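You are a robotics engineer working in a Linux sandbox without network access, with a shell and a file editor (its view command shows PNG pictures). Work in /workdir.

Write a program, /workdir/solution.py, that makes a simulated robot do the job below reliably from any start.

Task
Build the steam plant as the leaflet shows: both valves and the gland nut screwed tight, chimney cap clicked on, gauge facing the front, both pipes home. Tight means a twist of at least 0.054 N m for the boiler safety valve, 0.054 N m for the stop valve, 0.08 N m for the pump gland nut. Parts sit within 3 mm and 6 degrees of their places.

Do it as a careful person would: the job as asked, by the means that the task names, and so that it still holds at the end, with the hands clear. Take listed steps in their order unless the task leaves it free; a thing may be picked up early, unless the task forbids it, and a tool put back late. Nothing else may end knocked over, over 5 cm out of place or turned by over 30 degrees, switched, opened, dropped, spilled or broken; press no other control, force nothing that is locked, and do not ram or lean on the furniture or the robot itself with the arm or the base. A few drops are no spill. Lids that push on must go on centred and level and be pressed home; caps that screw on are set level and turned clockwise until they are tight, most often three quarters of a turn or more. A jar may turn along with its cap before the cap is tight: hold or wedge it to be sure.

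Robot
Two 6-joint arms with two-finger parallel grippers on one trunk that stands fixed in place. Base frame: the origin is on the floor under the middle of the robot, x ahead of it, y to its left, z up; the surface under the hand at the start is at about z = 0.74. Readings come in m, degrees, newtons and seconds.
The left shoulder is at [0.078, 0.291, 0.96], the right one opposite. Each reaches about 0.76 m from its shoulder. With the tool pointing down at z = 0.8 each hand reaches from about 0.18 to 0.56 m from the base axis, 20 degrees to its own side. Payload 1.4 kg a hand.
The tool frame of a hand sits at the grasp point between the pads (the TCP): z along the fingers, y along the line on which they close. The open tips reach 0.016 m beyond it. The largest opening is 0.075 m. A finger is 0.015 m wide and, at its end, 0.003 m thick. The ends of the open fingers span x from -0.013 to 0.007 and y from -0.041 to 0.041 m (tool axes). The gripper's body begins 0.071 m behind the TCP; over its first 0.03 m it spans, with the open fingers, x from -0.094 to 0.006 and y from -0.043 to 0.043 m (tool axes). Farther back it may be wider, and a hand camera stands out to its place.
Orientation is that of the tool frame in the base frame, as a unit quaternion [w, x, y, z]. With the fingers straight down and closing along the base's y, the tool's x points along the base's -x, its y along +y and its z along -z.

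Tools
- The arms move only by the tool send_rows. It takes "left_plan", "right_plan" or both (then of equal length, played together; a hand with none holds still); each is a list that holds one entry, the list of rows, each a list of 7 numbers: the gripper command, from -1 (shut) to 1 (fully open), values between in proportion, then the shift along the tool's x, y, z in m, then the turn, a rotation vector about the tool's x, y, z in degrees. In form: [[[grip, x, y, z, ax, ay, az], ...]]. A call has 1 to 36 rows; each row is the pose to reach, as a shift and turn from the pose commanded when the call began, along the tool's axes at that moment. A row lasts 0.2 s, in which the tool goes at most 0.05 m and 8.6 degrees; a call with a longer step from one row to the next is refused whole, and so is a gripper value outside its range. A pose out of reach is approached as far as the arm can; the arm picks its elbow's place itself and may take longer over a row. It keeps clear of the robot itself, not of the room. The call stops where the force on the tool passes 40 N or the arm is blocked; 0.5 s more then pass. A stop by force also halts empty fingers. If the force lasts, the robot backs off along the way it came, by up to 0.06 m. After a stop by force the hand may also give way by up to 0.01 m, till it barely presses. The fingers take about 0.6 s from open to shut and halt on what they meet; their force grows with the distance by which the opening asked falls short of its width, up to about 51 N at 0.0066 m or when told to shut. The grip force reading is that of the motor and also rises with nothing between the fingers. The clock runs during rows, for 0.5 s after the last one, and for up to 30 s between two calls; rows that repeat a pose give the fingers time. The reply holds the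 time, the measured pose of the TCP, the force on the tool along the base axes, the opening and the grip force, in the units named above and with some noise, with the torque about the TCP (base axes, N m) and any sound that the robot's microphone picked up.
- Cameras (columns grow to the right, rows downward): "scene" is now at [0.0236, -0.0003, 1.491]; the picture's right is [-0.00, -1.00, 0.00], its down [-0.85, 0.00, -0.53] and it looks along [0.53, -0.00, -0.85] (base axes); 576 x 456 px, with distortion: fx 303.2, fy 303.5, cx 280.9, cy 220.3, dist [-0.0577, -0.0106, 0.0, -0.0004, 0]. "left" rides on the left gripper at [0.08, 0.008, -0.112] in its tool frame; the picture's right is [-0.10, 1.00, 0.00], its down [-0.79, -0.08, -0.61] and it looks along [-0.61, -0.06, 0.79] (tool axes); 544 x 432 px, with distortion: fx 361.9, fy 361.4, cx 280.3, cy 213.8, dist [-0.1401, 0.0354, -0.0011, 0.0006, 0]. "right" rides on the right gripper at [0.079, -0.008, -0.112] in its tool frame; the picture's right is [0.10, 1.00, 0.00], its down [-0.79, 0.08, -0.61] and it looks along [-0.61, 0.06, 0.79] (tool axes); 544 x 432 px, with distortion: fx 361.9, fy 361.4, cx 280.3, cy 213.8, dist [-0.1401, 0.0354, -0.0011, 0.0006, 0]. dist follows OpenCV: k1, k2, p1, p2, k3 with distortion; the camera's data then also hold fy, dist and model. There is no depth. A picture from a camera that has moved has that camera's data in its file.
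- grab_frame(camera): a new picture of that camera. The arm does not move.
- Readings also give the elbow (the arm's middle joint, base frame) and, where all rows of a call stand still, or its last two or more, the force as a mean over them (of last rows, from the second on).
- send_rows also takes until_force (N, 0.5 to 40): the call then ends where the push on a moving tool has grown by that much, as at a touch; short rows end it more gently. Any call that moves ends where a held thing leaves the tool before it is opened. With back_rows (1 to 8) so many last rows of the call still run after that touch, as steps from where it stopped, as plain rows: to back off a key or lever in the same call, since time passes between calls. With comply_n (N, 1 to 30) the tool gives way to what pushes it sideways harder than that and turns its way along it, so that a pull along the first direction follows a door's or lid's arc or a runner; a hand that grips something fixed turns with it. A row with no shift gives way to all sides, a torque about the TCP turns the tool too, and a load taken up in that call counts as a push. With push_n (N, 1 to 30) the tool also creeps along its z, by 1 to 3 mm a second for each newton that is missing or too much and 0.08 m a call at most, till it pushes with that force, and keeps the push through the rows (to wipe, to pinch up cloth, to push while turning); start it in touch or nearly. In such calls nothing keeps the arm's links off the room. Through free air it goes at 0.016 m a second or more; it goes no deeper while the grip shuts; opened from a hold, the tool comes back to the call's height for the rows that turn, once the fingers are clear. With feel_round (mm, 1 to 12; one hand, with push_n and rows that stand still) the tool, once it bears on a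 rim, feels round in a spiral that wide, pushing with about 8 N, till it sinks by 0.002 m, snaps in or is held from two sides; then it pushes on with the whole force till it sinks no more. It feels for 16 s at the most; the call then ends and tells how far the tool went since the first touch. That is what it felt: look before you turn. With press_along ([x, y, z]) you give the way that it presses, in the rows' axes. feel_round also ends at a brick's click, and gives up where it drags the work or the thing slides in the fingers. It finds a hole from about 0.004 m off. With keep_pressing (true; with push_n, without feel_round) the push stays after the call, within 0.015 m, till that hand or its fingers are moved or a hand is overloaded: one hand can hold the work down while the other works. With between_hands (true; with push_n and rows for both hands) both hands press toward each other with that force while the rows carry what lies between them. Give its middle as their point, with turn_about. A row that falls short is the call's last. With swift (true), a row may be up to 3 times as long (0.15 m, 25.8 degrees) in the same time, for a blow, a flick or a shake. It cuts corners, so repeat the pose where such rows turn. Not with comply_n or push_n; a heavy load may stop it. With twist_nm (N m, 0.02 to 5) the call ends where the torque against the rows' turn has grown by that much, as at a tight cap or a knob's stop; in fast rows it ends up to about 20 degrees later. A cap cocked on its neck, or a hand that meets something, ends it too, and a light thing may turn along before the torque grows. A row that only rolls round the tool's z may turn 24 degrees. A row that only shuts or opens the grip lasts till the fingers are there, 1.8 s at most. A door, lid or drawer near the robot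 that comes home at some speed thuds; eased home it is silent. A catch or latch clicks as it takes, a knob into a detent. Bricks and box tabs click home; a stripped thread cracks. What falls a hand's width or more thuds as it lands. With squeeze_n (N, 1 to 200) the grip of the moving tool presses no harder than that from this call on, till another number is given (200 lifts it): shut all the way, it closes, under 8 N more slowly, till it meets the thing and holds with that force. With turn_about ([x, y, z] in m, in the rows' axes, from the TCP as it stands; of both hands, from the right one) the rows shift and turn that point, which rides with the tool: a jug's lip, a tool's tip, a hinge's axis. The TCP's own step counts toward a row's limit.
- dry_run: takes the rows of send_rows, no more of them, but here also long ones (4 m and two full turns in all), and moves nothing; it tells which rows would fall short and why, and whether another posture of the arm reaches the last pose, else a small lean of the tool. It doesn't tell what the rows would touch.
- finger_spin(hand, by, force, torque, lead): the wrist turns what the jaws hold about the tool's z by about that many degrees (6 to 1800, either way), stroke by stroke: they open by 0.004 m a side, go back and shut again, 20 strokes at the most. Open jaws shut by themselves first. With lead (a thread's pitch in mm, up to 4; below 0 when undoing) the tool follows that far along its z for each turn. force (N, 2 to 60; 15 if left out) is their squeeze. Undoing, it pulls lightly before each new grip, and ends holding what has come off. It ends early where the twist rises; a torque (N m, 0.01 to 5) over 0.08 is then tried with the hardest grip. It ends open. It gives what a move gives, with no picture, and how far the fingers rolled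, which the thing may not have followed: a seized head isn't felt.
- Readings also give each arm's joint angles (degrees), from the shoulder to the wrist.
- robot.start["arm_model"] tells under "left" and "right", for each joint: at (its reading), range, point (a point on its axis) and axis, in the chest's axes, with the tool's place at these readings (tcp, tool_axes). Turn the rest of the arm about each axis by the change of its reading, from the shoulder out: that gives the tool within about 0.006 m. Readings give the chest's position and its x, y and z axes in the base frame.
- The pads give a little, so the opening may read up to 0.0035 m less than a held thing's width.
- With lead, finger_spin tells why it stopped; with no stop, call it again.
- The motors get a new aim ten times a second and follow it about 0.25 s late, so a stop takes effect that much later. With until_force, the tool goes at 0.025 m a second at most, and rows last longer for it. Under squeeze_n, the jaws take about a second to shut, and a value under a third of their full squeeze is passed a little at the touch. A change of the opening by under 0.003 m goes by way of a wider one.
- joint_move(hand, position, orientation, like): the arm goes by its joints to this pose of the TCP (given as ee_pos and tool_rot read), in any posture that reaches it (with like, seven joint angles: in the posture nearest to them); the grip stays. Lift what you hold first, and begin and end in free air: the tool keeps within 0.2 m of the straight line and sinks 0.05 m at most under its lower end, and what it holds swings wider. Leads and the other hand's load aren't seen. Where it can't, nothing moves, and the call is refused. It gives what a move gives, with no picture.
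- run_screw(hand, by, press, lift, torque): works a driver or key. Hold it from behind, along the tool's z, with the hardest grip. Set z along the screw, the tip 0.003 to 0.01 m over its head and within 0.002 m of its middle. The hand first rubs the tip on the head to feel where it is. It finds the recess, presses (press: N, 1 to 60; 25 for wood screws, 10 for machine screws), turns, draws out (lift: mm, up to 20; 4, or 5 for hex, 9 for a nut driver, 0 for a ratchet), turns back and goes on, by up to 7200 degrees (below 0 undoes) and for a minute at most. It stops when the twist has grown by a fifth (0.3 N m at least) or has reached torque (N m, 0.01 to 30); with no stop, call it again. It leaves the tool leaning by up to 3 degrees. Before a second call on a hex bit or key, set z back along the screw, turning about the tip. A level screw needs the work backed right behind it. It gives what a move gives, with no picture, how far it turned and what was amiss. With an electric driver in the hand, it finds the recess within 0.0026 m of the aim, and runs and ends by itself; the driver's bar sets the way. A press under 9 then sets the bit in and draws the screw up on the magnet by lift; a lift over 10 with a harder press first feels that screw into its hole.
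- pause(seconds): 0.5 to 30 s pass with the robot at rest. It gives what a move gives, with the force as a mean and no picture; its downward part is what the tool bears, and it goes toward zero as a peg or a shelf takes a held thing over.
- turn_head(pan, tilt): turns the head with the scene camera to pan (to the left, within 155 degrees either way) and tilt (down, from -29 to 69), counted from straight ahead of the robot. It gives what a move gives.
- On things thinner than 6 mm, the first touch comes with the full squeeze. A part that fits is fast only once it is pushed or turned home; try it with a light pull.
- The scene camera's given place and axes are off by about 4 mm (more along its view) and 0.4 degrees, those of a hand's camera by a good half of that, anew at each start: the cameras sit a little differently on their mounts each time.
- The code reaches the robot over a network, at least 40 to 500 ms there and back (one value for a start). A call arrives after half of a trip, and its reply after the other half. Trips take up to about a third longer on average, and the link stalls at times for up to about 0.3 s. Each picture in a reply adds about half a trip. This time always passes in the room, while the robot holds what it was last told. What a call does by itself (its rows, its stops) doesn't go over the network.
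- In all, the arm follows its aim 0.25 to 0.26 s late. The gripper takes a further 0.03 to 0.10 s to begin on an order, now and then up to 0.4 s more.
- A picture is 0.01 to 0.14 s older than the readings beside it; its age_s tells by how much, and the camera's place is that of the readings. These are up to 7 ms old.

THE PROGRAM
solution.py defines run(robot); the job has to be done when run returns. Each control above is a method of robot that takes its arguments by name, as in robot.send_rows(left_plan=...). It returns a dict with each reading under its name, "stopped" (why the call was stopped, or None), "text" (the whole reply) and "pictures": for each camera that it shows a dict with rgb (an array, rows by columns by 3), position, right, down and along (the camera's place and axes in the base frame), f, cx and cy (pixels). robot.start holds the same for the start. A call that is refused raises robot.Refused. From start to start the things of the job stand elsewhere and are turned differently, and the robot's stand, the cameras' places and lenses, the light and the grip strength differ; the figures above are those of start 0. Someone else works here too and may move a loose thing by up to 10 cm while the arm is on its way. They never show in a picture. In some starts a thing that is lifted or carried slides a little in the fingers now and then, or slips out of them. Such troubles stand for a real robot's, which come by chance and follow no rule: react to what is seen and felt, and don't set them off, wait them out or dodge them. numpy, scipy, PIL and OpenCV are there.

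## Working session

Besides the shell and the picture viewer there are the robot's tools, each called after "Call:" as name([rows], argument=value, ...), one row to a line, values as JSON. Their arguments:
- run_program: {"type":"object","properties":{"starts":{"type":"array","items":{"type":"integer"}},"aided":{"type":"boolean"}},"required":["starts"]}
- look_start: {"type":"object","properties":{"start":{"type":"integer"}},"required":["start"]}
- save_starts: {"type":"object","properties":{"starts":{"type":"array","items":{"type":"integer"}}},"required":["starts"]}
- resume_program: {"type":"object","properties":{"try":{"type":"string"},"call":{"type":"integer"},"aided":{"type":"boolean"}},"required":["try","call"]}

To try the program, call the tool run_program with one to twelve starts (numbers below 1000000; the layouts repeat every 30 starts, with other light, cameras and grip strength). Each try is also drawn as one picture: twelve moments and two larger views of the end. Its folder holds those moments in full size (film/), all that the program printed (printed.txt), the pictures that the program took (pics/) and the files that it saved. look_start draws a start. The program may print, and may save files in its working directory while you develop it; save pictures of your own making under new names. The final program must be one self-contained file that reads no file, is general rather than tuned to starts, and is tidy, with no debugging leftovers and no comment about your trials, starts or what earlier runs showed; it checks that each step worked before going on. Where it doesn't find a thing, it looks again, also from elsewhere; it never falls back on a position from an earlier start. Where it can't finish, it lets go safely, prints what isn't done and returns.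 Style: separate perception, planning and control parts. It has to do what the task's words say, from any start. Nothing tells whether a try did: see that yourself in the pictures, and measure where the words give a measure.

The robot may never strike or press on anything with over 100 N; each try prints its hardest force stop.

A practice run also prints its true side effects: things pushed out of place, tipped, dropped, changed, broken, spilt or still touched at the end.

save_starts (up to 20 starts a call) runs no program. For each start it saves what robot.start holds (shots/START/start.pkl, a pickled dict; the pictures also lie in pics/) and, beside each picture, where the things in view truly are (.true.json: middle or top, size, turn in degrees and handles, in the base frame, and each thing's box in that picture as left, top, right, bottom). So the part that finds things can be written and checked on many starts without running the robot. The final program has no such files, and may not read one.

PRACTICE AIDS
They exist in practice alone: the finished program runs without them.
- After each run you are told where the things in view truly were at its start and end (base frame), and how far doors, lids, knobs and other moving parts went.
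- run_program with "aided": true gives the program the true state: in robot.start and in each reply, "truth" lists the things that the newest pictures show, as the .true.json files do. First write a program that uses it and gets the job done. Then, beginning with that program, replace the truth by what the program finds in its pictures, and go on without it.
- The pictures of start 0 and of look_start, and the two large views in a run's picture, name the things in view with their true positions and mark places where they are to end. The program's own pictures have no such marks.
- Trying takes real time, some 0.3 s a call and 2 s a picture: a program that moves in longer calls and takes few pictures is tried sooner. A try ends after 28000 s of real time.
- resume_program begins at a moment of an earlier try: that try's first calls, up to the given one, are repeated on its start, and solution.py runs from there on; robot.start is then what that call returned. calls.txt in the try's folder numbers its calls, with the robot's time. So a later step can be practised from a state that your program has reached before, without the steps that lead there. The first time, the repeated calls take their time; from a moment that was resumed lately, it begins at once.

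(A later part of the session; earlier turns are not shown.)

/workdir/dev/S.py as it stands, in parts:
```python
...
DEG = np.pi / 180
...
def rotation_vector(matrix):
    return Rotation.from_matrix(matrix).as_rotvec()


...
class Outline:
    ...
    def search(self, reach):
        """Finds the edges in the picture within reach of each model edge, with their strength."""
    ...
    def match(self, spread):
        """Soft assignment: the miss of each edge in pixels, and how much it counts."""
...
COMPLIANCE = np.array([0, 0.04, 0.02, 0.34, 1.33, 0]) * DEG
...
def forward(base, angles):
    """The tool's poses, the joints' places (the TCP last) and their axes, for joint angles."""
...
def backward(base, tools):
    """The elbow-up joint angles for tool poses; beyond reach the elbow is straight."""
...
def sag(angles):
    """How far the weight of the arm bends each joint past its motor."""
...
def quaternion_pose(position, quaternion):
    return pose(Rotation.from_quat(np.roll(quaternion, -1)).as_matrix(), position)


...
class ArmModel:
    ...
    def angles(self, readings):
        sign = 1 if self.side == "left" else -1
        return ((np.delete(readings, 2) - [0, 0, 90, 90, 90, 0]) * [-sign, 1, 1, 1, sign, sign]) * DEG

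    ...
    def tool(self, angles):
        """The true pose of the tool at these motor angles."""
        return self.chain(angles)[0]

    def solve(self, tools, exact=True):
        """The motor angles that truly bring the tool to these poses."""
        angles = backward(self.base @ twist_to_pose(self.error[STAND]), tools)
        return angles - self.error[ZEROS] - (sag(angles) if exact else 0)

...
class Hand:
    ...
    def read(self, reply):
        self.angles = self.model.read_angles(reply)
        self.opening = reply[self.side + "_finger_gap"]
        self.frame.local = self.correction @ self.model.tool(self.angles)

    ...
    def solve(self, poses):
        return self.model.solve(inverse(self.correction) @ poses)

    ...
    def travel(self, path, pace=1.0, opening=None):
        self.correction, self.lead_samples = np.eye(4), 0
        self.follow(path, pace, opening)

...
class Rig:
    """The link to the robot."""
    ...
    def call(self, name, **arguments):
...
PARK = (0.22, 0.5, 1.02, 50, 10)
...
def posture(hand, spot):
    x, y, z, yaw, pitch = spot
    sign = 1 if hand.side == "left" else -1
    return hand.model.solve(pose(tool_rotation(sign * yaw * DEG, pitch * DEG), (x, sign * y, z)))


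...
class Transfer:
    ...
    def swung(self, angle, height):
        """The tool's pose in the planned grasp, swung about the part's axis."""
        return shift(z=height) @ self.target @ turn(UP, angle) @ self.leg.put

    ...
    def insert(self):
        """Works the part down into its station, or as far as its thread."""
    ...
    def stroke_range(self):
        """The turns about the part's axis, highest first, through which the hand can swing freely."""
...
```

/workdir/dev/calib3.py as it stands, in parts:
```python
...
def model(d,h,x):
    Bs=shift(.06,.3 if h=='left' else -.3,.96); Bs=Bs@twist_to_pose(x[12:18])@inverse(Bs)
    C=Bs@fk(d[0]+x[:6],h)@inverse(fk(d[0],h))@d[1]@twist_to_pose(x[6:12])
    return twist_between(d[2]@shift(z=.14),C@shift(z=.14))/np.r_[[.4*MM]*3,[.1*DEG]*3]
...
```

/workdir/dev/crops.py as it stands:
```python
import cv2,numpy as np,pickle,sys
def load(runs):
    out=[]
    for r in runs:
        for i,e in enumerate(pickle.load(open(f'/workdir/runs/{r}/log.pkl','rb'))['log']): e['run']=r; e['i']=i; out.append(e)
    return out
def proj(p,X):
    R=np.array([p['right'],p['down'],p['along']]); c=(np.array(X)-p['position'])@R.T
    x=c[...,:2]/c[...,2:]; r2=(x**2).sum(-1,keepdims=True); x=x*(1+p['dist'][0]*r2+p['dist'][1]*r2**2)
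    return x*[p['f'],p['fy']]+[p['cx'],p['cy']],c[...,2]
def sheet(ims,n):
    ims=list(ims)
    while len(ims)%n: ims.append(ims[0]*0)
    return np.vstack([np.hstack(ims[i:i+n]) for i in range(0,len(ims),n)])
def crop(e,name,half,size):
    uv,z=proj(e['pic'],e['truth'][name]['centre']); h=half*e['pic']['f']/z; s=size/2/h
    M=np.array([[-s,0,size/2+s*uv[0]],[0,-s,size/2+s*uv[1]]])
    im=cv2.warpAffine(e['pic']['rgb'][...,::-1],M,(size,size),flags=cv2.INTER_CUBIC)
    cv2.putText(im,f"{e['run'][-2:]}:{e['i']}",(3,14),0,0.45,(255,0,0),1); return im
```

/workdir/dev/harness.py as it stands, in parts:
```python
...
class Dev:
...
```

```bash
cd /workdir/dev; cat > steps.py <<'EOF'
from viz import *
import pickle
np.set_printoptions(precision=2,suppress=True,linewidth=200)
rec,ms=pickle.load(open('/workdir/runs/024_start13/steps.pkl','rb'))
M={m.side:m for m in ms}
for side,tag,t,aim,q,F,T in rec[:33]:
    m=M[side]; d=(m.tool(q)-m.tool(aim))[:3,3]*1e3
    print(f'{tag:7} {t:6.1f}',(q-aim)/DEG,d.round(1), (q/DEG).round(0) if tag=='arrive' else '')
for s in (13,15,3):
    rec,ms=pickle.load(open(f'/workdir/runs/024_start{s}/steps.pkl','rb')); M={m.side:m for m in ms}
    for side in M:
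        L=np.array([(r[4]-r[3])/DEG for r in rec if r[0]==side and r[1]=='long']); A=np.array([(r[4]-r[3])/DEG for r in rec if r[0]==side and r[1]=='arrive'])
        print(s,side,'long mean',L.mean(0),'sd',L.std(0),'arrive',A.mean(0),A.std(0))
EOF
python3 steps.py
```

```text
arrive    10.9 [-0.14 -0.47  0.16  0.14 -0.06  0.43] [-2.  -0.4  1.6] [-27.   4.  10. -36.   6. -53.]
hold      11.7 [-0.12 -0.46  0.17  0.14 -0.15  0.42] [-2.  -0.5  1.4] 
hold      12.4 [-0.12 -0.46  0.17  0.14 -0.15  0.42] [-2.  -0.5  1.4] 
hold      13.2 [-0.12 -0.46  0.17  0.14 -0.15  0.42] [-2.  -0.5  1.4] 
step-4    14.2 [-0.12 -0.49  0.19  0.19 -0.15  0.51] [-2.4 -0.4  1.4] 
hold      15.0 [-0.12 -0.49  0.19  0.19 -0.15  0.51] [-2.4 -0.4  1.4] 
hold      15.8 [-0.12 -0.49  0.19  0.19 -0.15  0.51] [-2.4 -0.4  1.4] 
step4     16.8 [-0.11 -0.49  1.04 -0.58 -0.14  0.42] [-2.6 -0.1 -2.4] 
hold      17.6 [-0.11 -0.49  1.04 -0.58 -0.14  0.42] [-2.6 -0.1 -2.4] 
hold      18.4 [-0.11 -0.49  1.04 -0.58 -0.14  0.42] [-2.6 -0.1 -2.4] 
long      24.0 [-0.09 -0.47  0.99 -0.55 -0.13  0.43] [-2.5 -0.  -2.3] 
arrive    26.7 [-0.38 -0.58  0.34  0.57 -0.42 -0.19] [-4.2 -3.   1.5] [-19.  28.  -7. -55.  20.   5.]
hold      27.4 [-0.37 -0.59  0.34  0.57 -0.41 -0.19] [-4.2 -2.9  1.6] 
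hold      28.2 [-0.36 -0.58  0.33  0.56 -0.44 -0.18] [-4.1 -2.9  1.6] 
hold      29.0 [-0.36 -0.58  0.33  0.56 -0.44 -0.18] [-4.1 -2.9  1.6] 
step4     30.0 [-0.25 -0.47  0.4  -0.11 -0.44 -0.18] [-1.8 -2.7  1.3] 
hold      30.8 [-0.24 -0.47  0.41 -0.11 -0.43 -0.18] [-1.8 -2.6  1.3] 
hold      31.6 [-0.24 -0.47  0.41 -0.11 -0.43 -0.18] [-1.8 -2.6  1.3] 
step-4    32.5 [-0.21 -0.45 -0.32  0.37 -0.43 -0.18] [-0.5 -2.9  4.7] 
hold      33.3 [-0.21 -0.45 -0.32  0.37 -0.43 -0.18] [-0.5 -2.9  4.7] 
hold      34.1 [-0.2  -0.45 -0.32  0.37 -0.43 -0.18] [-0.5 -2.8  4.7] 
long      39.8 [-0.19 -0.43 -0.27  0.36 -0.41 -0.19] [-0.6 -2.6  4.3] 
arrive    42.1 [-0.21  0.11  0.39 -0.03  0.25  0.03] [-1.6 -1.3 -3.2] [  7.  19.  11. -68.  -3. -54.]
hold      42.9 [-0.22  0.07  0.38 -0.02  0.35  0.13] [-1.7 -1.1 -2.9] 
hold      43.7 [-0.22  0.08  0.37 -0.03  0.35  0.13] [-1.6 -1.1 -2.9] 
hold      44.5 [-0.22  0.07  0.38 -0.02  0.35  0.03] [-1.6 -1.1 -2.9] 
step-4    45.5 [-0.14 -0.15 -0.21  0.47  0.28  0.03] [-0.6 -0.5  1.6] 
hold      46.2 [-0.14 -0.15 -0.21  0.47  0.28  0.03] [-0.6 -0.5  1.6] 
hold      47.0 [-0.14 -0.15 -0.21  0.47  0.28  0.03] [-0.6 -0.5  1.6] 
step4     48.0 [-0.14  0.07  0.39 -0.04  0.28  0.03] [-1.7 -0.6 -2.9] 
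hold      48.8 [-0.14  0.07  0.38 -0.05  0.28  0.03] [-1.6 -0.6 -2.8] 
hold      49.5 [-0.14  0.07  0.38 -0.05  0.28  0.03] [-1.6 -0.6 -2.8] 
long      55.2 [-0.13  0.08  0.31 -0.02  0.28  0.03] [-1.4 -0.5 -2.5] 
13 left long mean [-0.09 -0.01  0.24 -0.06  0.05  0.07] sd [0.08 0.38 0.45 0.36 0.24 0.24] arrive [-0.14  0.03  0.18 -0.    0.06  0.09] [0.12 0.5  0.45 0.5  0.24 0.29]
13 right long mean [-0.01  0.12  0.05 -0.03  0.05  0.  ] sd [0.16 0.3  0.42 0.41 0.19 0.22] arrive [ 0.03  0.12 -0.1   0.04  0.04 -0.06] [0.26 0.51 0.59 0.4  0.2  0.29]
15 left long mean [ 0.01 -0.13  0.41 -0.32  0.06  0.07] sd [0.09 0.28 0.43 0.27 0.21 0.22] arrive [ 0.03 -0.05  0.11 -0.09  0.06  0.09] [0.19 0.38 0.41 0.38 0.19 0.34]
15 right long mean [ 0.06 -0.1   0.24 -0.22  0.01 -0.08] sd [0.11 0.31 0.63 0.53 0.19 0.27] arrive [ 0.06 -0.06  0.3  -0.27  0.01 -0.09] [0.13 0.47 0.71 0.41 0.2  0.36]
3 left long mean [-0.04  0.13 -0.35  0.18  0.04  0.02] sd [0.22 0.38 0.94 0.53 0.34 0.21] arrive [-0.03  0.01 -0.31  0.28  0.02  0.01] [0.35 0.49 0.6  0.42 0.35 0.27]
3 right long mean [-0.06 -0.05  0.14 -0.07  0.07 -0.07] sd [0.13 0.35 0.51 0.37 0.22 0.21] arrive [-0.1  -0.06  0.02  0.01  0.09 -0.04] [0.19 0.46 0.59 0.25 0.22 0.34]
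```

```bash
cd /workdir/dev; cat > steps.py <<'EOF'
from viz import *
import pickle
np.set_printoptions(precision=2,suppress=True,linewidth=200)
for s in (13,15,3):
    rec,ms=pickle.load(open(f'/workdir/runs/024_start{s}/steps.pkl','rb')); M={m.side:m for m in ms}
    for side in ('left',) if s==15 else M:
        R=[r for r in rec if r[0]==side]; print(s,side)
        for i in range(0,len(R),11):
            a,b,c=R[i+3],R[i+6],R[i+9]; o=''
            for j in (1,2,3):
                o+=f' | {a[4][j]/DEG:4.0f}: {(a[3]-a[4])[j]/DEG:5.2f}'
                for p,q in ((a,b),(b,c)):
                    mv=(q[4]-p[4])[j]/DEG; o+=f" {(q[3]-q[4])[j]/DEG:5.2f}{'+' if mv>.06 else '-' if mv<-.06 else ' '}"
            tq=sag(a[4])[1:4]/COMPLIANCE[1:4]
            print(o,tq.round(1))
EOF
python3 steps.py
```

```text
13 left
 |    4:  0.46  0.49   0.49  |   10: -0.17 -0.19+ -1.04  |  -36: -0.14 -0.19-  0.58+ [6.9 6.2 0.6]
 |   28:  0.58  0.47   0.45+ |   -7: -0.33 -0.41-  0.32  |  -55: -0.56  0.11+ -0.37- [10.6  6.4  0.9]
 |   18: -0.07  0.15  -0.07  |   11: -0.38  0.21  -0.38  |  -68:  0.02 -0.47-  0.05+ [9.3 6.5 1.1]
 |    7: -0.56 -0.33- -0.30  |    7: -0.10 -0.47- -0.01+ |  -38:  0.48  0.50+  0.10- [7.4 6.2 0.7]
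 |   42:  0.87  0.54+  0.67  |  -31: -1.24 -0.19  -1.06- |  -28:  1.04  0.22-  0.79+ [12.   6.   0.4]
 |   29: -0.47 -0.49- -0.30- |  -10:  0.29 -0.28-  0.23+ |  -48: -0.35  0.16+ -0.27- [10.7  6.3  0.8]
 |   27: -0.57 -0.67- -0.40- |  -23: -0.08  0.62+ -0.20- |  -22:  0.22 -0.32-  0.17+ [10.1  5.9  0.4]
 |   23: -0.25 -0.33  -0.22  |   -5:  0.27 -0.36-  0.11+ |  -38: -0.41  0.07+ -0.26- [9.7 6.1 0.6]
 |    9: -0.32 -0.28  -0.25  |    7:  0.20  0.58+ -0.20- |  -52: -0.44 -0.84- -0.15+ [8.  6.6 1. ]
13 right
 |   26:  0.03  0.07   0.01  |  -10: -0.03  0.40+ -0.21- |  -32: -0.13 -0.37-  0.14+ [9.9 6.  0.4]
 |   20: -0.26 -0.33  -0.29  |   -1:  0.14 -0.31-  0.48  |  -52: -0.41  0.15+ -0.43- [9.6 6.4 0.9]
 |   46:  0.12 -0.13-  0.12+ |  -46:  0.13  0.17+ -0.45- |  -17: -0.12 -0.14-  0.36+ [12.3  5.8  0.4]
 |   27: -0.55 -0.33- -0.41  |  -18:  0.44 -0.50-  0.37+ |  -32: -0.25  0.24+ -0.44- [10.3  6.2  0.7]
 |   18: -0.28 -0.11  -0.28  |    6:  0.26  0.14+ -0.44- |  -59: -0.33 -0.43-  0.28+ [9.2 6.4 0.9]
 |   45:  0.73  0.40+  0.23- |  -41: -0.89 -0.41-  0.10+ |  -25:  0.38  0.43+ -0.14- [12.5  6.1  0.6]
 |   28: -0.85 -0.63- -0.62  |  -16:  1.00  0.85+  0.41- |  -39: -0.53 -0.87- -0.42+ [10.6  6.3  0.7]
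 |    6: -0.48 -0.33- -0.24  |   15:  0.57 -0.20   0.09+ |  -31:  0.36  0.26+  0.04- [6.7 5.7 0.2]
 |   37:  0.35  0.35-  0.37+ |  -28: -0.42 -0.19+ -0.90- |  -18:  0.54  0.28-  0.89+ [11.2  5.7  0.2]
15 left
 |   29:  0.48  0.47   0.50  |  -15: -0.47  0.05+ -0.84  |  -34: -0.20 -0.18-  0.56+ [10.5  6.1  0.5]
 |   38:  0.41  0.56   0.31+ |  -30: -0.66 -0.74-  0.35  |  -28:  0.55  0.60+ -0.13- [11.6  6.1  0.5]
 |   26: -0.15  0.01-  0.06- |   -7:  0.26  0.16+ -0.59  |  -37: -0.47 -0.36-  0.30+ [9.9 6.  0.4]
 |   23: -0.36 -0.14- -0.08  |   -6:  0.29 -0.61  -0.39+ |  -37: -0.06  0.32+  0.22- [9.6 6.1 0.6]
 |   45:  0.47  0.12+  0.47- |  -42: -0.51  0.15+ -1.17- |  -16:  0.57 -0.01-  0.81+ [12.1  5.8  0.3]
 |   13: -0.13 -0.03-  0.08  |   11: -0.18 -0.72- -0.09+ |  -40:  0.15  0.54+  0.16- [7.9 5.9 0.4]
 |   24:  0.45  0.53   0.40  |   -3: -0.24 -0.23+ -0.61- |  -41: -0.11 -0.09-  0.27+ [9.6 6.  0.5]
 |   14: -0.45 -0.27- -0.29  |    0:  0.05 -0.52-  0.08+ |  -38:  0.56  0.47+  0.05- [8.3 6.2 0.6]
 |  -15: -0.28 -0.05  -0.23- |   45:  0.13 -0.00+ -0.41- |  -69: -0.15 -0.03-  0.45+ [4.1 6.4 1.1]
3 left
 |   27: -0.14 -0.22  -0.20+ |  -21:  1.06  1.61+  0.95- |  -13: -0.72 -1.10- -0.62+ [9.7 5.6 0.1]
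 |   39:  0.39  0.28+ -0.01  |  -39:  0.36  0.02-  0.44+ |  -19: -1.02 -0.07+ -0.38- [11.6  5.9  0.4]
 |   26: -0.26 -0.13-  0.00  |  -18:  0.22  0.08+ -0.65- |  -20: -0.00 -0.27-  0.39+ [9.7 5.8 0.2]
 |   55: -0.23 -0.25+ -0.82  |  -55:  1.19  1.02-  2.47+ |   -9: -0.76 -0.65+ -1.32- [12.9  5.6  0.2]
 |   -1: -0.18 -0.08  -0.06- |   20: -0.10  0.11+ -0.64- |  -52: -0.01 -0.34-  0.27+ [6.2 6.4 0.9]
 |   18:  0.30  0.21   0.35  |    4: -0.14 -0.36-  0.20+ |  -56:  0.08  0.43+ -0.08- [9.2 6.5 1. ]
 |   38:  0.67  0.34+  0.42  |  -30: -0.54  0.06+ -0.73- |  -36:  0.04 -0.02-  0.47+ [11.9  6.3  0.8]
 |   51:  0.49  0.70+ -0.11  |  -55: -0.23 -0.99-  1.19+ |  -22:  0.20  0.65+ -0.54- [13.1  6.   0.7]
 |   -9: -0.96 -0.78- -0.71- |   28:  0.78  0.49+ -0.05- |  -55: -0.32 -0.27-  0.14+ [5.1 6.6 1. ]
3 right
 |    6: -0.26 -0.21+ -0.37  |   18:  0.94  0.80+  0.10  |  -45: -0.48 -0.56- -0.01+ [7.  6.  0.6]
 |   37:  0.68  0.56+  0.56  |  -24: -0.86 -1.01- -0.36+ |  -43:  0.31  0.77+  0.24- [11.9  6.4  0.9]
 |   33: -0.40 -0.38- -0.17- |  -24:  0.24  0.30+ -0.25- |  -34: -0.12 -0.48-  0.09+ [11.1  6.2  0.6]
 |   37:  0.61  0.55+  0.37  |  -30: -0.50 -0.55-  0.32+ |  -29:  0.10  0.27+ -0.24- [11.5  6.1  0.5]
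 |   27: -0.60 -0.39- -0.16- |  -22:  0.43  0.08+ -0.57- |  -22:  0.22 -0.05-  0.46+ [10.   5.9  0.4]
 |   45: -0.03 -0.06+ -0.46  |  -46:  0.35  0.21-  0.85+ |  -12: -0.13 -0.12+ -0.65- [12.1  5.6  0.3]
 |   33: -0.27 -0.26- -0.04- |  -25:  0.06  0.10+ -0.97  |  -40: -0.26 -0.16-  0.61+ [11.4  6.4  0.9]
 |   34:  0.38  0.35+  0.28  |  -22: -0.36 -0.49-  0.25+ |  -26:  0.28  0.28+ -0.29- [10.9  5.9  0.3]
 |   35:  0.59  0.46+  0.48  |  -25: -0.68 -0.17+ -0.73- |  -39: -0.04 -0.04-  0.45+ [11.5  6.4  0.8]
```

```bash
cd /workdir/dev; cat > steps2.py <<'EOF'
from viz import *
import pickle
np.set_printoptions(precision=1,suppress=True,linewidth=200)
for s in (13,3):
    rec,ms=pickle.load(open(f'/workdir/runs/024_start{s}/steps.pkl','rb')); M={m.side:m for m in ms}
    for side in M:
        m=M[side]; R=[r for r in rec if r[0]==side]; print(s,side); prev=None
        f=lambda q: forward(m.base,q)[0]
        for i in range(0,len(R),11):
            a,b,c=R[i+3],R[i+6],R[i+9]
            e=lambda r: (f(r[4])-f(r[3]))[:3,3]*1e3
            rot=lambda r: rotation_vector(f(r[4])[:3,:3]@f(r[3])[:3,:3].T)/DEG
            p=f(a[3])[:3,3]; mv=(p-prev)*100 if prev is not None else np.zeros(3); prev=p
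            print((p*100).round(),'moved',mv.round(),'arrive',e(a),'centre',(e(b)+e(c))/2,'rot',(rot(b)+rot(c))/2,'F',(b[5]+c[5])/2)
EOF
python3 steps2.py | sed -e 's/  */ /g'
```

```text
13 left
[40. 19. 99.] moved [0. 0. 0.] arrive [-2. -0.5 1.4] centre [-2.5 -0.3 -0.5] rot [-0.3 0. 0.3] F [ 0.1 0. -0.1]
[54. 19. 95.] moved [14. 1. -5.] arrive [-4.1 -2.9 1.6] centre [-1.1 -2.7 3. ] rot [-0.3 -0.1 -0.6] F [-0.5 0.2 0. ]
[53. 39. 94.] moved [-1. 19. -1.] arrive [-1.6 -1. -2.9] centre [-1.1 -0.5 -0.6] rot [0.2 0.3 0.1] F [ 0.3 0.1 -0. ]
[ 44. 23. 100.] moved [ -9. -15. 6.] arrive [ 1.2 -1.5 -3.7] centre [-0. -1. -3.1] rot [-0.1 0.3 0.3] F [ 0.3 -0.1 -0.1]
[52. 15. 94.] moved [ 8. -8. -6.] arrive [-0.5 -1.1 1.3] centre [-0.4 -1. 1.9] rot [-0.3 -0.4 -0.3] F [-0.7 0.6 0. ]
[52. 16. 94.] moved [ 0. 0. -0.] arrive [-0.7 -0.7 -2.6] centre [-0.7 -0.2 -3.4] rot [ 0.6 0.3 -0.2] F [ 0.8 -0.4 -0.1]
[ 48. 36. 100.] moved [-4. 21. 6.] arrive [ 1. -0.3 -4.3] centre [ 0.8 -0.2 -2.8] rot [0. 0.4 0. ] F [ 1. -0.2 -0.1]
[51. 27. 95.] moved [ 2. -9. -5.] arrive [-0.8 0.4 -0.9] centre [-1.1 0.5 -2.8] rot [0.1 0.5 0.3] F [ 0.5 -0.1 0. ]
[ 44. 9. 101.] moved [ -6. -18. 6.] arrive [ 0. 1.2 -2.2] centre [-0.2 1.2 -2. ] rot [0.4 0.4 0.1] F [ 0.8 -0. 0.2]
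13 right
[ 47. -17. 95.] moved [0. 0. 0.] arrive [-0.2 -1.6 -0. ] centre [ 0.3 -1.3 0.7] rot [-0. -0. -0.2] F [-0.8 -0.2 -0. ]
[ 52. -25. 96.] moved [ 5. -8. 1.] arrive [-1.2 0.6 -2. ] centre [-0.3 0.8 -2.2] rot [0.1 0.4 0.4] F [-0. 0. -0.]
[ 54. -19. 97.] moved [2. 5. 0.] arrive [ 0.2 -2.1 1.5] centre [ 0.3 -1.5 -0.7] rot [ 0. 0. -0.3] F [ 0.1 -0. -0.2]
[ 49. -10. 100.] moved [-6. 10. 4.] arrive [ 0.3 0.7 -2.5] centre [-0.8 0.2 -3.8] rot [ 0.1 0.6 -0.4] F [ 0.6 0.2 -0. ]
[ 51. -22. 96.] moved [ 2. -13. -4.] arrive [-0.5 2.5 -0.9] centre [-1.3 1.7 -2.4] rot [-0.3 0.4 0.3] F [ 0.5 0.5 -0.1]
[ 56. -14. 95.] moved [ 5. 8. -1.] arrive [-0.7 -2.4 2. ] centre [ 0.7 -1.9 2.1] rot [ 0.1 -0.3 -0.2] F [ 0.2 -0.2 0.1]
[46. -5. 97.] moved [-10. 9. 1.] arrive [ 1.4 1.2 -1.7] centre [-0.3 0.3 -2.1] rot [-0.3 0.6 0.3] F [ 0.2 0.2 -0. ]
[ 36. -27. 95.] moved [-10. -22. -2.] arrive [3.7 2.5 0.3] centre [ 0.1 0.5 -1.6] rot [-0.3 0.2 -0.1] F [ 0.6 0.1 -0.2]
[41. -4. 95.] moved [ 4. 23. 0.] arrive [-0.3 1.4 0.6] centre [-0.5 1.1 0.1] rot [ 0.4 -0.1 0.3] F [-0.4 -0.6 -0. ]
3 left
[38. 11. 98.] moved [0. 0. 0.] arrive [-0.9 -3.1 3.6] centre [-0.4 -2.9 4.1] rot [-0.3 -0.1 0. ] F [-0.4 0.3 0. ]
[46. 6. 98.] moved [ 8. -5. -1.] arrive [-3.3 0.8 4.1] centre [-0.4 -0.1 2. ] rot [ 0.5 -0.5 -0.2] F [-0.7 0.2 -0.3]
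[45. 22. 98.] moved [-2. 16. 0.] arrive [ 0.5 -2. -0.7] centre [-1. -0.5 -1.7] rot [ 0.1 0.3 -0.1] F [ 0.2 -0.4 -0. ]
[52. 15. 93.] moved [ 7. -7. -4.] arrive [ 0.3 -0.1 2.9] centre [ 0.7 -0.8 2.9] rot [-0.4 -0.1 0.3] F [-0.8 0.3 -0.2]
[41. 23. 98.] moved [-11. 8. 5.] arrive [-0.5 -1.1 -1.9] centre [-1.3 -0.9 -2.3] rot [0.3 0.4 0. ] F [ 0.2 -0.2 -0.6]
[52. 33. 97.] moved [11. 10. -1.] arrive [-0.4 0.4 1.1] centre [0.2 0.6 1.6] rot [-0.4 -0.4 0. ] F [-0.5 -0. -0.2]
[55. 15. 96.] moved [ 3. -19. -1.] arrive [0.1 5.8 2.8] centre [1.1 3.9 1.7] rot [ 0.2 -0.4 0. ] F [-0.5 0.2 -0.1]
[57. 12. 97.] moved [ 2. -3. 1.] arrive [0.3 0.5 3.2] centre [0.6 0.3 3.1] rot [-0.5 -0.3 0.1] F [-0.7 0.5 -0.4]
[40. 30. 99.] moved [-17. 17. 2.] arrive [ 2.4 -1. -0.9] centre [ 1. -0.4 -2.8] rot [ 0.2 0.6 -0. ] F [ 0.4 -0. -0.3]
3 right
[ 41. -32. 93.] moved [0. 0. 0.] arrive [ 2.4 -1.8 3. ] centre [ 0.9 -1.1 0.4] rot [ 0.2 0.1 -0.3] F [ 0. -0.1 0.1]
[ 59. -21. 95.] moved [18. 11. 2.] arrive [-2.2 0.2 1.4] centre [-0.8 0.4 1.8] rot [ 0.2 -0.4 0.4] F [-0.4 -0.2 -0.1]
[ 51. -15. 97.] moved [-8. 6. 2.] arrive [ 0.7 -0.6 -2.3] centre [-0.3 -1. -2.5] rot [ 0.3 0.5 -0.5] F [ 0.6 -0.2 -0.1]
[48. -7. 96.] moved [-3. 8. -1.] arrive [-1.4 -0.5 2.3] centre [-0.3 -0.3 3.1] rot [ 0.2 -0.3 -0.3] F [-0.6 -0.5 -0.1]
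[ 44. -13. 99.] moved [-4. -6. 3.] arrive [ 1.8 2.8 -2. ] centre [-0.5 1.5 -3. ] rot [-0.2 0.3 0.3] F [0.5 0.5 0.1]
[48. -9. 98.] moved [ 4. 4. -1.] arrive [0.2 0.2 1.2] centre [ 0.3 -0.5 0.2] rot [-0. 0.1 -0.2] F [-0.5 -0.7 -0.2]
[ 57. -28. 98.] moved [ 9. -19. -0.] arrive [-0.8 -2. -2.4] centre [-0.7 -1.1 -3.5] rot [-0.4 0.4 0. ] F [ 0.5 -0. -0.2]
[ 47. -14. 95.] moved [-10. 14. -4.] arrive [ 0.5 -2.1 1.1] centre [ 0. -1.4 1.7] rot [ 0.1 -0.2 -0.5] F [-0.6 -0.3 0. ]
[49. -0. 96.] moved [ 2. 14. 2.] arrive [-2.2 -2.1 0.9] centre [-1. -0.1 1.8] rot [ 0.4 -0. 0.1] F [-0.3 -0.5 0. ]
```

```bash
cd /workdir/dev; cat > leads.py <<'EOF'
from harness import *
np.set_printoptions(precision=1,suppress=True,linewidth=200)
for run in sys.argv[1:]:
  fs=sorted(glob.glob(f'/workdir/runs/{run}/m/ck*.pkl'),key=lambda f:int(f.split('ck')[-1][:-4]))
  for f in fs[::2]:
    B,k=pickle.load(open(f,'rb')); o=f.split('/')[-1]
    for h in B.rig.hands:
        F=lambda q: forward(h.model.base,q)[0]
        o+=f" {h.side[0]} aim-q {((F(h.aim)-F(h.angles))[:3,3]*1e3).round(1)} {(rotation_vector(F(h.aim)[:3,:3]@F(h.angles)[:3,:3].T)/DEG).round(1)} lead {((F(h.angles+h.lead)-F(h.angles))[:3,3]*1e3).round(1)}"
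    print(re.sub(' +',' ',o))
EOF
python3 leads.py 023_start13 023_start9
```

```text
ck38.pkl l aim-q [-1.2 0.5 0.3] [ 0.1 -0.1 0.5] lead [-0.1 0.4 -0.3] r aim-q [-0.9 0.3 0.4] [-0.4 0. -0.2] lead [ 0.4 0.5 -0.2]
ck85.pkl l aim-q [ 1.1 -1.1 2. ] [-0.3 -0.5 0. ] lead [-0.1 -0.1 1.1] r aim-q [-1.2 -0.1 -3. ] [-0.2 0.2 0.3] lead [-0.7 0.8 0.9]
ck143.pkl l aim-q [2.4 2.3 1.1] [ 0.1 0.2 -0.1] lead [0.9 0.7 1.6] r aim-q [-0.2 1.5 2.8] [ 0.3 -0.3 -0.3] lead [0.2 1.4 2. ]
ck290.pkl l aim-q [ 1.1 -0.2 0.1] [-0.1 0. -0.2] lead [ 0.1 -1. 1.2] r aim-q [0.3 0.4 0.8] [-0. 0.1 0.3] lead [0.5 0.8 0.9]
ck348.pkl l aim-q [ 0.4 -0.2 4.2] [-0.2 -0.6 -0. ] lead [ 0.5 -0.3 0.7] r aim-q [-1.4 -1.3 1.4] [-0. 0.2 -0.3] lead [ 0.2 -0.3 0.2]
ck404.pkl l aim-q [-0.3 -1. -0.9] [0.1 0.7 0. ] lead [-0.5 -1. 0.8] r aim-q [0.5 0.8 6.2] [ 0.2 -0.9 -0.1] lead [ 0.1 -0.4 1. ]
ck438.pkl l aim-q [ 7.1 1. 14.1] [-0.1 -1.7 -0. ] lead [ 5.6 1.2 10. ] r aim-q [-0.5 0.4 4.2] [-0.1 0. -0.3] lead [0.5 0.8 1.4]
ck459.pkl l aim-q [13.8 -0.1 12. ] [ 0.2 -3.4 -0.1] lead [11.9 0.1 9.3] r aim-q [-3.5 -1.1 4.4] [-0.4 -0.1 0.2] lead [-2.1 -0.3 1.5]
ck493.pkl l aim-q [-0.7 0.4 0. ] [ 0.3 -0.3 0.1] lead [-0.5 0.5 -0.5] r aim-q [ 0.4 -0.3 4.4] [ 0.4 -0.4 0.1] lead [-0.3 0.3 0.6]
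ck623.pkl l aim-q [1.8 4.3 6.7] [ 0.2 -0.2 0.4] lead [-0.4 3. 1.6] r aim-q [-1. -0.1 0.1] [-0.1 -0. -0.3] lead [ 0.2 0.4 -0.5]
ck732.pkl l aim-q [0.6 2.8 0.2] [0.6 0.3 0.2] lead [1.4 2.9 3.2] r aim-q [1. 0.1 4.8] [ 0.1 -0.7 -0.3] lead [0.5 0.3 0.6]
ck787.pkl l aim-q [-1.7 0.5 6.1] [ 0.6 -0.1 0.6] lead [-1.7 1.6 5.2] r aim-q [1.5 1.4 0.5] [ 0.2 -0. -0.1] lead [0.1 1.2 0.8]
ck38.pkl l aim-q [-1.7 0.6 1.2] [ 0.4 -0. 0.6] lead [-0.7 0.5 0.4] r aim-q [-1. -0.4 0.6] [-0.4 0.3 -0.3] lead [ 0.5 -0.7 -0.1]
ck88.pkl l aim-q [ 1.3 -1.6 3.8] [-0.1 -0.6 -0.1] lead [ 0.3 -1. 0.2] r aim-q [ 0.1 0.8 -2.3] [-0.1 0.2 0. ] lead [ 0.4 1.2 -0.3]
ck188.pkl l aim-q [ 0.3 -2. 1.5] [ 0.2 -0.1 0.3] lead [ 0.3 -0.8 1.3] r aim-q [-0.5 0.7 0.6] [ 0.1 -0.1 0. ] lead [-0.2 0.2 2.5]
ck288.pkl l aim-q [-0.8 -1. 4.2] [ 0.1 -0.3 0.4] lead [-1. 0. 0.2] r aim-q [ 0. 1.7 -1.3] [-0. -0.1 0.3] lead [-0.3 1.1 1.1]
ck343.pkl l aim-q [-0.7 0.6 4.5] [-0. -0.3 0.1] lead [-0.3 0.3 2.6] r aim-q [0.9 1. 0. ] [-0.3 -0.3 0.4] lead [0.7 0.8 2.8]
ck397.pkl l aim-q [-2.2 1.2 0.7] [-0.1 0.1 -0.2] lead [-0.8 0.9 1.3] r aim-q [-1.4 0. 2.7] [-0.2 -0.3 -0.3] lead [-0. -0.6 0.1]
ck538.pkl l aim-q [-0.9 1. 5.5] [-0.3 -0.4 -0.2] lead [-1.1 0.7 0.7] r aim-q [0.9 0.5 0.4] [-0. -0.1 0. ] lead [0.1 0.5 0.1]
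ck579.pkl l aim-q [-0.7 -0.3 0.8] [-0.2 0.4 0. ] lead [-0.7 0. 1.1] r aim-q [1.7 2.4 2.7] [ 0.1 -0.6 -0. ] lead [0.3 0.5 0.2]
ck617.pkl l aim-q [-0.6 -0.8 4.4] [-0.4 -0.4 -0. ] lead [-1.7 0.1 1.1] r aim-q [-2.9 0.3 0.9] [-0.1 0.3 -0.4] lead [-0.4 -0.6 0.3]
ck635.pkl l aim-q [0.8 0. 4.5] [-0.3 -0.3 -0.1] lead [-0.6 0.3 0.7] r aim-q [-2.3 0.8 -0.3] [0.1 0.5 0.3] lead [-0.4 0.3 1. ]
ck688.pkl l aim-q [-1.8 -0.9 0.8] [-0.3 0.1 0.4] lead [-0.4 0.8 0.3] r aim-q [-0.5 -0.1 0.3] [-0.2 -0.2 -0.1] lead [ 0.1 -0.2 0.4]
```

```bash
cd /workdir/dev; cat > t1.py <<'EOF'
from harness import *
np.set_printoptions(precision=1,suppress=True,linewidth=200)
B,k=pickle.load(open('/workdir/runs/023_start13/m/ck519.pkl','rb')); T=k['T']
tr=T.stroke_range()
print(tr/DEG)
print(T.hand.model.solve(np.array([T.swung(a,0) for a in tr[::2]]))/DEG)
rec,ms=pickle.load(open('/workdir/runs/024_start3/steps.pkl','rb'))
M={m.side:m for m in ms}
np.set_printoptions(precision=2)
for side,tag,t,aim,q,F,T in rec[33:44]:
    m=M[side]; d=(m.tool(q)-m.tool(aim))[:3,3]*1e3
    print(f'{tag:7} {t:6.1f}',(q-aim)/DEG,d.round(1), (q/DEG).round(0) if tag=='arrive' else '')
EOF
python3 t1.py; sed -n 548,556p ../runs/023_start13/calls.txt | cut -c1-420
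```

```text
[ 56.  48.  40.  32.  24.  16.   8.   0.  -8. -16. -24. -32. -40. -48.]
[[-30.   62.1 -50.5 -15.5  18.3  87.9]
 [-29.8  56.7 -40.1 -26.2  17.1  70.9]
 [-29.5  52.9 -32.7 -34.8  14.3  54.2]
 [-29.1  50.2 -27.5 -41.4  10.3  37.7]
 [-28.5  48.6 -24.3 -45.6   5.3  21.7]
 [-27.8  47.9 -23.  -47.5  -0.3   6. ]
 [-27.1  48.1 -23.4 -46.8  -6.   -9.7]]
arrive    56.2 [ 0.1   0.3  -1.2   0.77 -0.23  0.25] [ 0.3 -0.1  2.5] [-24.  55. -55.  -9.  11. -26.]
hold      57.0 [ 0.15  0.23 -1.19  0.76 -0.35  0.26] [ 0.3 -0.   2.9] 
hold      57.8 [ 0.15  0.23 -1.19  0.76 -0.35  0.26] [ 0.3 -0.   2.9] 
hold      58.7 [ 0.14  0.23 -1.19  0.76 -0.35  0.26] [ 0.3 -0.1  2.9] 
step4     59.7 [ 0.04  0.25 -1.02  0.65 -0.24  0.26] [-0.  -0.5  2.1] 
hold      60.5 [ 0.04  0.25 -1.02  0.65 -0.24  0.26] [-0.  -0.5  2.1] 
hold      61.3 [ 0.04  0.25 -1.02  0.65 -0.24  0.26] [-0.  -0.5  2.1] 
step-4    62.4 [ 0.05  0.81 -2.48  1.32 -0.24  0.25] [ 1.4 -1.1  3.8] 
hold      63.2 [ 0.05  0.81 -2.48  1.32 -0.24  0.25] [ 1.4 -1.1  3.8] 
hold      64.0 [ 0.05  0.82 -2.47  1.32 -0.24  0.25] [ 1.4 -1.1  3.7] 
long      69.7 [ 0.04  0.81 -2.4   1.29 -0.24  0.25] [ 1.3 -1.1  3.5] 
548 907.3 s send_rows
549 908.3 s send_rows
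550 909.2 s send_rows
551 913.2 s send_rows
552 914.2 s send_rows
553 915.2 s send_rows
554 916.2 s send_rows
555 917.2 s send_rows
556 918.8 s send_rows
```

```bash
cd /workdir/dev; cat > t2.py <<'EOF'
import re,glob,numpy as np
np.set_printoptions(precision=1,suppress=True,linewidth=200)
for s in (9,13,3):
    L=open(f'/workdir/runs/023_start{s}/log.txt').read().split('\n'); o=f'{s}:'; prev=None; name=''
    for l in L:
        m=re.search(r'LEG (\w+)',l)
        if m: name=m[1]; o+=f' {name[:4]}'
        m=re.match(r'\[(\d+)\] (\d+) ([lr]) gap (\S+) F\[(.*?)\] (off|tcp-part)\[(.*?)\]',l)
        if not m: continue
        cur=(int(m[1]),int(m[2]),float(m[4]),m[6],np.array(m[7].split(),float))
        if prev and cur[1]==1 and cur[0]==prev[0]+1 and cur[2]>prev[2]+3:
            d=cur[4]-(prev[4] if cur[3]=='off' else 0)
            o+=f" {'r' if cur[3]=='off' else 'R'}{d[2]:.0f}"
        prev=cur
    print(o)
EOF
python3 t2.py
```

```text
9: burn R-1 fire R3 boil R-1 safe r0 r-1 r-0 r0 r0 r-0 r0 r0 R-1 stop r0 r0 r0 r0 r0 r0 r0 r0 R1 gaug R-1 chim R2 cap R-0 tank R-0 pump R-3 stra R0 glan r1 r1 r1 r0 r0 r0 r0 r-0 r0 r0 r1 r0 r-0 r0 r0 R1 lid R-1 ram R-2 ram R-1 wide wide wide R-1 wide R-2 narr R-0
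13: burn R-5 fire R1 fire R-2 boil R-4 safe r-2 r-1 r-2 r0 r-0 r-1 r-0 r1 R-4 stop r0 r-2 r-1 r1 r0 r0 r1 r-2 r0 R-1 gaug R0 chim R-1 cap R-1 tank R1 pump R-1 pump pump R1 pump pump R-0 pump R-1 stra R1 glan r1 r-0 r3 r1 r2 r4 r3 r0 r2 r1 R-0 glan lid R-3 wide R-3 narr R-2
3: burn R-0 burn R-3 fire fire R-3 boil R-2 safe r-3 r-4 r-4 r-7 r-3 r-1 r0 r-1 r-0 r-0 r-1 r-2 r-3 r-2 r-3 r-2 R-2 stop r-3 r-0 r-2 r-1 r-7 r-4 r-1 r-4 r-1 r-6 r-2 r-2 r-2 r-4 R-1 gaug R-3 gaug R-2 chim R-2 cap R-2 tank R3 pump R-0 stra R-1 glan r-1 r1 r-0 r-0 r-1 r0 r-2 r0 r2 r-0 r0 glan R0 lid R-2 wide R-6 wide wide R-0 wide R1 narr R-1
```

```bash
cd /workdir; for s in 0 3 6 7 9 12 13 15; do echo "# $s"; grep TEXT runs/023_start$s/log.txt | grep -v "heard: snap'\]" | cut -c1-230 | head -5; done; grep -n "joint_move" -r runs/00*/printed.txt dev/*.py | head -5
```

```text
# 0
[601] TEXT ['heard: thud, thud, thud, thud'] 
# 3
[52] TEXT ['stopped in row 10 (left hand): the held thing left the tool; the commanded pose is now the measured one'] 
[780] TEXT ['stopped in row 9 (right hand): the held thing left the tool; the commanded pose is now the measured one'] 
[781] TEXT ['stopped in row 1 (right hand): the held thing left the tool; the commanded pose is now the measured one'] 
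[1152] TEXT ['left hand out of reach, approached as far as the arm can: row 2 (row 2: the arm would meet the other arm; short by 0.005 m and 0.0 degrees)'] 
[1154] TEXT ['left hand out of reach, approached as far as the arm can: row 1 (row 1: the arm would meet the other arm; short by 0.008 m and 0.0 degrees)'] 
# 6
[435] TEXT ['the left forearm leant on something, up to 4 N'] 
[436] TEXT ['the left forearm leant on something, up to 6 N'] 
[437] TEXT ['the left forearm leant on something, up to 8 N'] 
[438] TEXT ['the left forearm leant on something, up to 12 N'] 
[439] TEXT ['the left forearm leant on something, up to 13 N'] 
# 7
# 9
# 12
# 13
[533] TEXT ['left hand out of reach, approached as far as the arm can: row 4 (row 4: the arm would meet the other arm; short by 0.017 m and 3.0 degrees)'] 
[619] TEXT ['stopped in row 15 (left hand): the held thing left the tool; the commanded pose is now the measured one'] 
# 15
[523] TEXT ['stopped in row 21 (right hand): the held thing left the tool; the commanded pose is now the measured one'] 
runs/004_start0/printed.txt:4:--- joint_move 0.68 [] ['stopped', 'text', 't', 'left_ee_pos', 'left_tool_rot', 'left_contact_force', 'left_torque', 'left_finger_gap', 'left_grip_force', 'left_joint angles', 'left_elbow', 'right_ee_pos', 'right_tool_rot', 'right_contact_force', 'right_torque', 'right_finger_gap', 'right_grip_force', 'right_joint angles', 'right_elbow', 'chest position', 'chest axes', 'head pan, tilt', 'truth', 'pictures']
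runs/004_start0/printed.txt:27:--- joint_move 0.67 [] ['stopped', 'text', 't', 'left_ee_pos', 'left_tool_rot', 'left_contact_force', 'left_torque', 'left_finger_gap', 'left_grip_force', 'left_joint angles', 'left_elbow', 'right_ee_pos', 'right_tool_rot', 'right_contact_force', 'right_torque', 'right_finger_gap', 'right_grip_force', 'right_joint angles', 'right_elbow', 'chest position', 'chest axes', 'head pan, tilt', 'truth', 'pictures']
runs/004_start0/printed.txt:50:--- joint_move 0.88 [] ['stopped', 'text', 't', 'left_ee_pos', 'left_tool_rot', 'left_contact_force', 'left_torque', 'left_finger_gap', 'left_grip_force', 'left_joint angles', 'left_elbow', 'right_ee_pos', 'right_tool_rot', 'right_contact_force', 'right_torque', 'right_finger_gap', 'right_grip_force', 'right_joint angles', 'right_elbow', 'chest position', 'chest axes', 'head pan, tilt', 'truth', 'pictures']
runs/006_start9/printed.txt:1:joint_move REFUSED it found no way there; nothing moved
runs/006_start9/printed.txt:2:joint_move REFUSED it found no way there; nothing moved
```

```bash
cd /workdir; cat > solution.py <<'EOF'
import sys; sys.path.insert(0,'/workdir/dev')
from harness import *
def run(robot):
    np.set_printoptions(precision=2,suppress=True)
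    D=Dev(robot); rig=Rig(D)
    for h in rig.hands:
        h.travel([posture(h,PARK)],opening=0)
        for spot in (PARK,(0.4,0.3,0.9,0,20),(0.55,0.3,0.88,0,30)):
            h.travel([posture(h,spot)])
            for k in (0,1):
                r=rig.call('pause',seconds=0.5); t=r['t']; q=h.angles.copy()
                pos,rot=r[h.side+'_ee_pos'],r[h.side+'_tool_rot']
                if k: pos=(np.array(pos)+[0,0,.01]).tolist()
                try: r=rig.call('joint_move',hand=h.side,position=pos,orientation=rot,like=r[h.side+'_joint angles'])
                except Trouble as e: print(e); continue
                h.aim=backward(h.model.base,quaternion_pose(pos,rot))
                print(h.side,k,f"dt {r['t']-t:.1f}",(h.angles-q)/DEG,(h.aim-h.angles)/DEG,r['text'].split('\n')[0][:60],h.opening)
EOF
```

```text
(no output)
```

Call:
run_program(starts=[9], aided=true)

```text
start 9: the program ran to its end; ended at 42 s after 32 calls; force stops 0; side effects: none; picture: runs/025_start9/film.png
truly, at the start (base frame, m): gas burner middle [0.373, -0.049, 0.758], turned -176.0 degrees; firebox middle [0.291, 0.359, 0.775], turned -121.0 degrees; upright boiler middle [0.482, 0.337, 0.799], turned 88.0 degrees; tall chimney middle [0.54, 0.27, 0.786], turned -95.0 degrees; small boiler gauge middle [0.335, 0.135, 0.779], turned -90.0 degrees; feed pump middle [0.379, -0.414, 0.776], turned -129.0 degrees; pump ram middle [0.291, -0.006, 0.755], turned -52.0 degrees; copper feed tank middle [0.419, -0.211, 0.78], turned 3.0 degrees; water strainer middle [0.408, -0.339, 0.762], turned 23.0 degrees; feed tank lid middle [0.266, -0.226, 0.758], turned 49.0 degrees; wide copper pipe middle [0.335, 0.055, 0.782], turned -90.0 degrees; narrow copper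 pipe middle [0.335, -0.04, 0.776], turned -90.0 degrees; boiler safety valve middle [0.405, 0.27, 0.767], turned -90.0 degrees; stop valve middle [0.482, 0.251, 0.763], turned 37.0 degrees; copper chimney cap middle [0.335, 0.2, 0.757], turned -90.0 degrees; pump gland nut middle [0.346, -0.121, 0.757], turned 129.0 degrees
truly, at the end (base frame, m): gas burner middle [0.373, -0.049, 0.758], turned -176.0 degrees; firebox middle [0.291, 0.359, 0.775], turned -121.0 degrees; upright boiler middle [0.482, 0.337, 0.799], turned 88.0 degrees; tall chimney middle [0.54, 0.27, 0.786], turned -95.0 degrees; small boiler gauge middle [0.335, 0.135, 0.779], turned -90.0 degrees; feed pump middle [0.379, -0.414, 0.776], turned -129.0 degrees; pump ram middle [0.291, -0.006, 0.755], turned -52.0 degrees; copper feed tank middle [0.419, -0.211, 0.78], turned 3.0 degrees; water strainer middle [0.408, -0.339, 0.762], turned 23.0 degrees; feed tank lid middle [0.266, -0.226, 0.758], turned 49.0 degrees; wide copper pipe middle [0.335, 0.055, 0.782], turned -90.0 degrees; narrow copper pipe middle [0.335, -0.04, 0.776], turned -90.0 degrees; boiler safety valve middle [0.405, 0.27, 0.767], turned -90.0 degrees; stop valve middle [0.482, 0.251, 0.763], turned 37.0 degrees; copper chimney cap middle [0.335, 0.2, 0.757], turned -90.0 degrees; pump gland nut middle [0.346, -0.121, 0.757], turned 129.0 degrees
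left 0 dt 0.9 [-0.1  -0.03  0.03 -0.04  0.1  -0.  ] [ 0.07  0.05 -0.05  0.05 -0.05  0.01] t: 6.0 0.0
left 1 dt 0.9 [ 0.08  0.15 -2.45  2.1  -0.01  0.  ] [-0.05  0.28 -0.27  0.24 -0.04 -0.06] t: 8.1 0.0
left 0 dt 0.9 [ 0.23  0.01 -0.02  0.08 -0.09 -0.  ] [-0.19  0.01 -0.01 -0.04  0.02  0.  ] t: 12.7 0.0
left 1 dt 1.0 [-0.1  -0.41 -1.08  2.02  0.1   0.1 ] [ 0.09 -0.34 -0.42  0.16 -0.07 -0.14] t: 14.8 0.0
left 0 dt 1.0 [ 0.   -0.03  0.01  0.02  0.   -0.  ] [-0.    0.07 -0.07  0.05 -0.03 -0.1 ] t: 18.7 0.0
left 1 dt 0.9 [-0.07 -0.01 -1.1   1.81  0.01 -0.  ] [ 0.08 -0.57 -0.36  0.27 -0.05 -0.11] t: 20.8 0.0
right 0 dt 0.9 [ 0.01  0.04 -0.03  0.03  0.01  0.1 ] [ 0.   -0.01  0.01 -0.   -0.03 -0.1 ] t: 27.4 0.0
right 1 dt 0.9 [-0.07  0.17 -2.36  2.17 -0.05  0.01] [ 0.09  0.2  -0.31  0.12  0.02 -0.03] t: 29.5 0.0
right 0 dt 0.9 [-0.01 -0.02 -0.01  0.   -0.01  0.  ] [ 0.03  0.01  0.04 -0.03 -0.02  0.04] t: 34.1 0.0
right 1 dt 0.9 [-0.   -0.24 -1.3   2.02 -0.    0.  ] [ 0.01 -0.44 -0.29  0.25 -0.01  0.06] t: 36.3 0.0
right 0 dt 0.9 [-0.03 -0.04  0.03 -0.1   0.03  0.09] [ 0.01 -0.02  0.09 -0.04  0.03 -0.09] t: 40.1 0.0
right 1 dt 0.9 [-0.02 -0.21 -0.72  1.54 -0.01  0.  ] [ 0.01 -0.4  -0.65  0.45  0.05  0.03] t: 42.2 0.0
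```

```bash
cd /workdir; cat runs/025_start9/printed.txt | cut -c1-200; cat runs/025_start9/log.txt | cut -c1-200 | grep TEXT | head -5
```

```text
left 0 dt 0.9 [-0.1  -0.03  0.03 -0.04  0.1  -0.  ] [ 0.07  0.05 -0.05  0.05 -0.05  0.01] t: 6.0 0.0
left 1 dt 0.9 [ 0.08  0.15 -2.45  2.1  -0.01  0.  ] [-0.05  0.28 -0.27  0.24 -0.04 -0.06] t: 8.1 0.0
left 0 dt 0.9 [ 0.23  0.01 -0.02  0.08 -0.09 -0.  ] [-0.19  0.01 -0.01 -0.04  0.02  0.  ] t: 12.7 0.0
left 1 dt 1.0 [-0.1  -0.41 -1.08  2.02  0.1   0.1 ] [ 0.09 -0.34 -0.42  0.16 -0.07 -0.14] t: 14.8 0.0
left 0 dt 1.0 [ 0.   -0.03  0.01  0.02  0.   -0.  ] [-0.    0.07 -0.07  0.05 -0.03 -0.1 ] t: 18.7 0.0
left 1 dt 0.9 [-0.07 -0.01 -1.1   1.81  0.01 -0.  ] [ 0.08 -0.57 -0.36  0.27 -0.05 -0.11] t: 20.8 0.0
right 0 dt 0.9 [ 0.01  0.04 -0.03  0.03  0.01  0.1 ] [ 0.   -0.01  0.01 -0.   -0.03 -0.1 ] t: 27.4 0.0
right 1 dt 0.9 [-0.07  0.17 -2.36  2.17 -0.05  0.01] [ 0.09  0.2  -0.31  0.12  0.02 -0.03] t: 29.5 0.0
right 0 dt 0.9 [-0.01 -0.02 -0.01  0.   -0.01  0.  ] [ 0.03  0.01  0.04 -0.03 -0.02  0.04] t: 34.1 0.0
right 1 dt 0.9 [-0.   -0.24 -1.3   2.02 -0.    0.  ] [ 0.01 -0.44 -0.29  0.25 -0.01  0.06] t: 36.3 0.0
right 0 dt 0.9 [-0.03 -0.04  0.03 -0.1   0.03  0.09] [ 0.01 -0.02  0.09 -0.04  0.03 -0.09] t: 40.1 0.0
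right 1 dt 0.9 [-0.02 -0.21 -0.72  1.54 -0.01  0.  ] [ 0.01 -0.4  -0.65  0.45  0.05  0.03] t: 42.2 0.0
```

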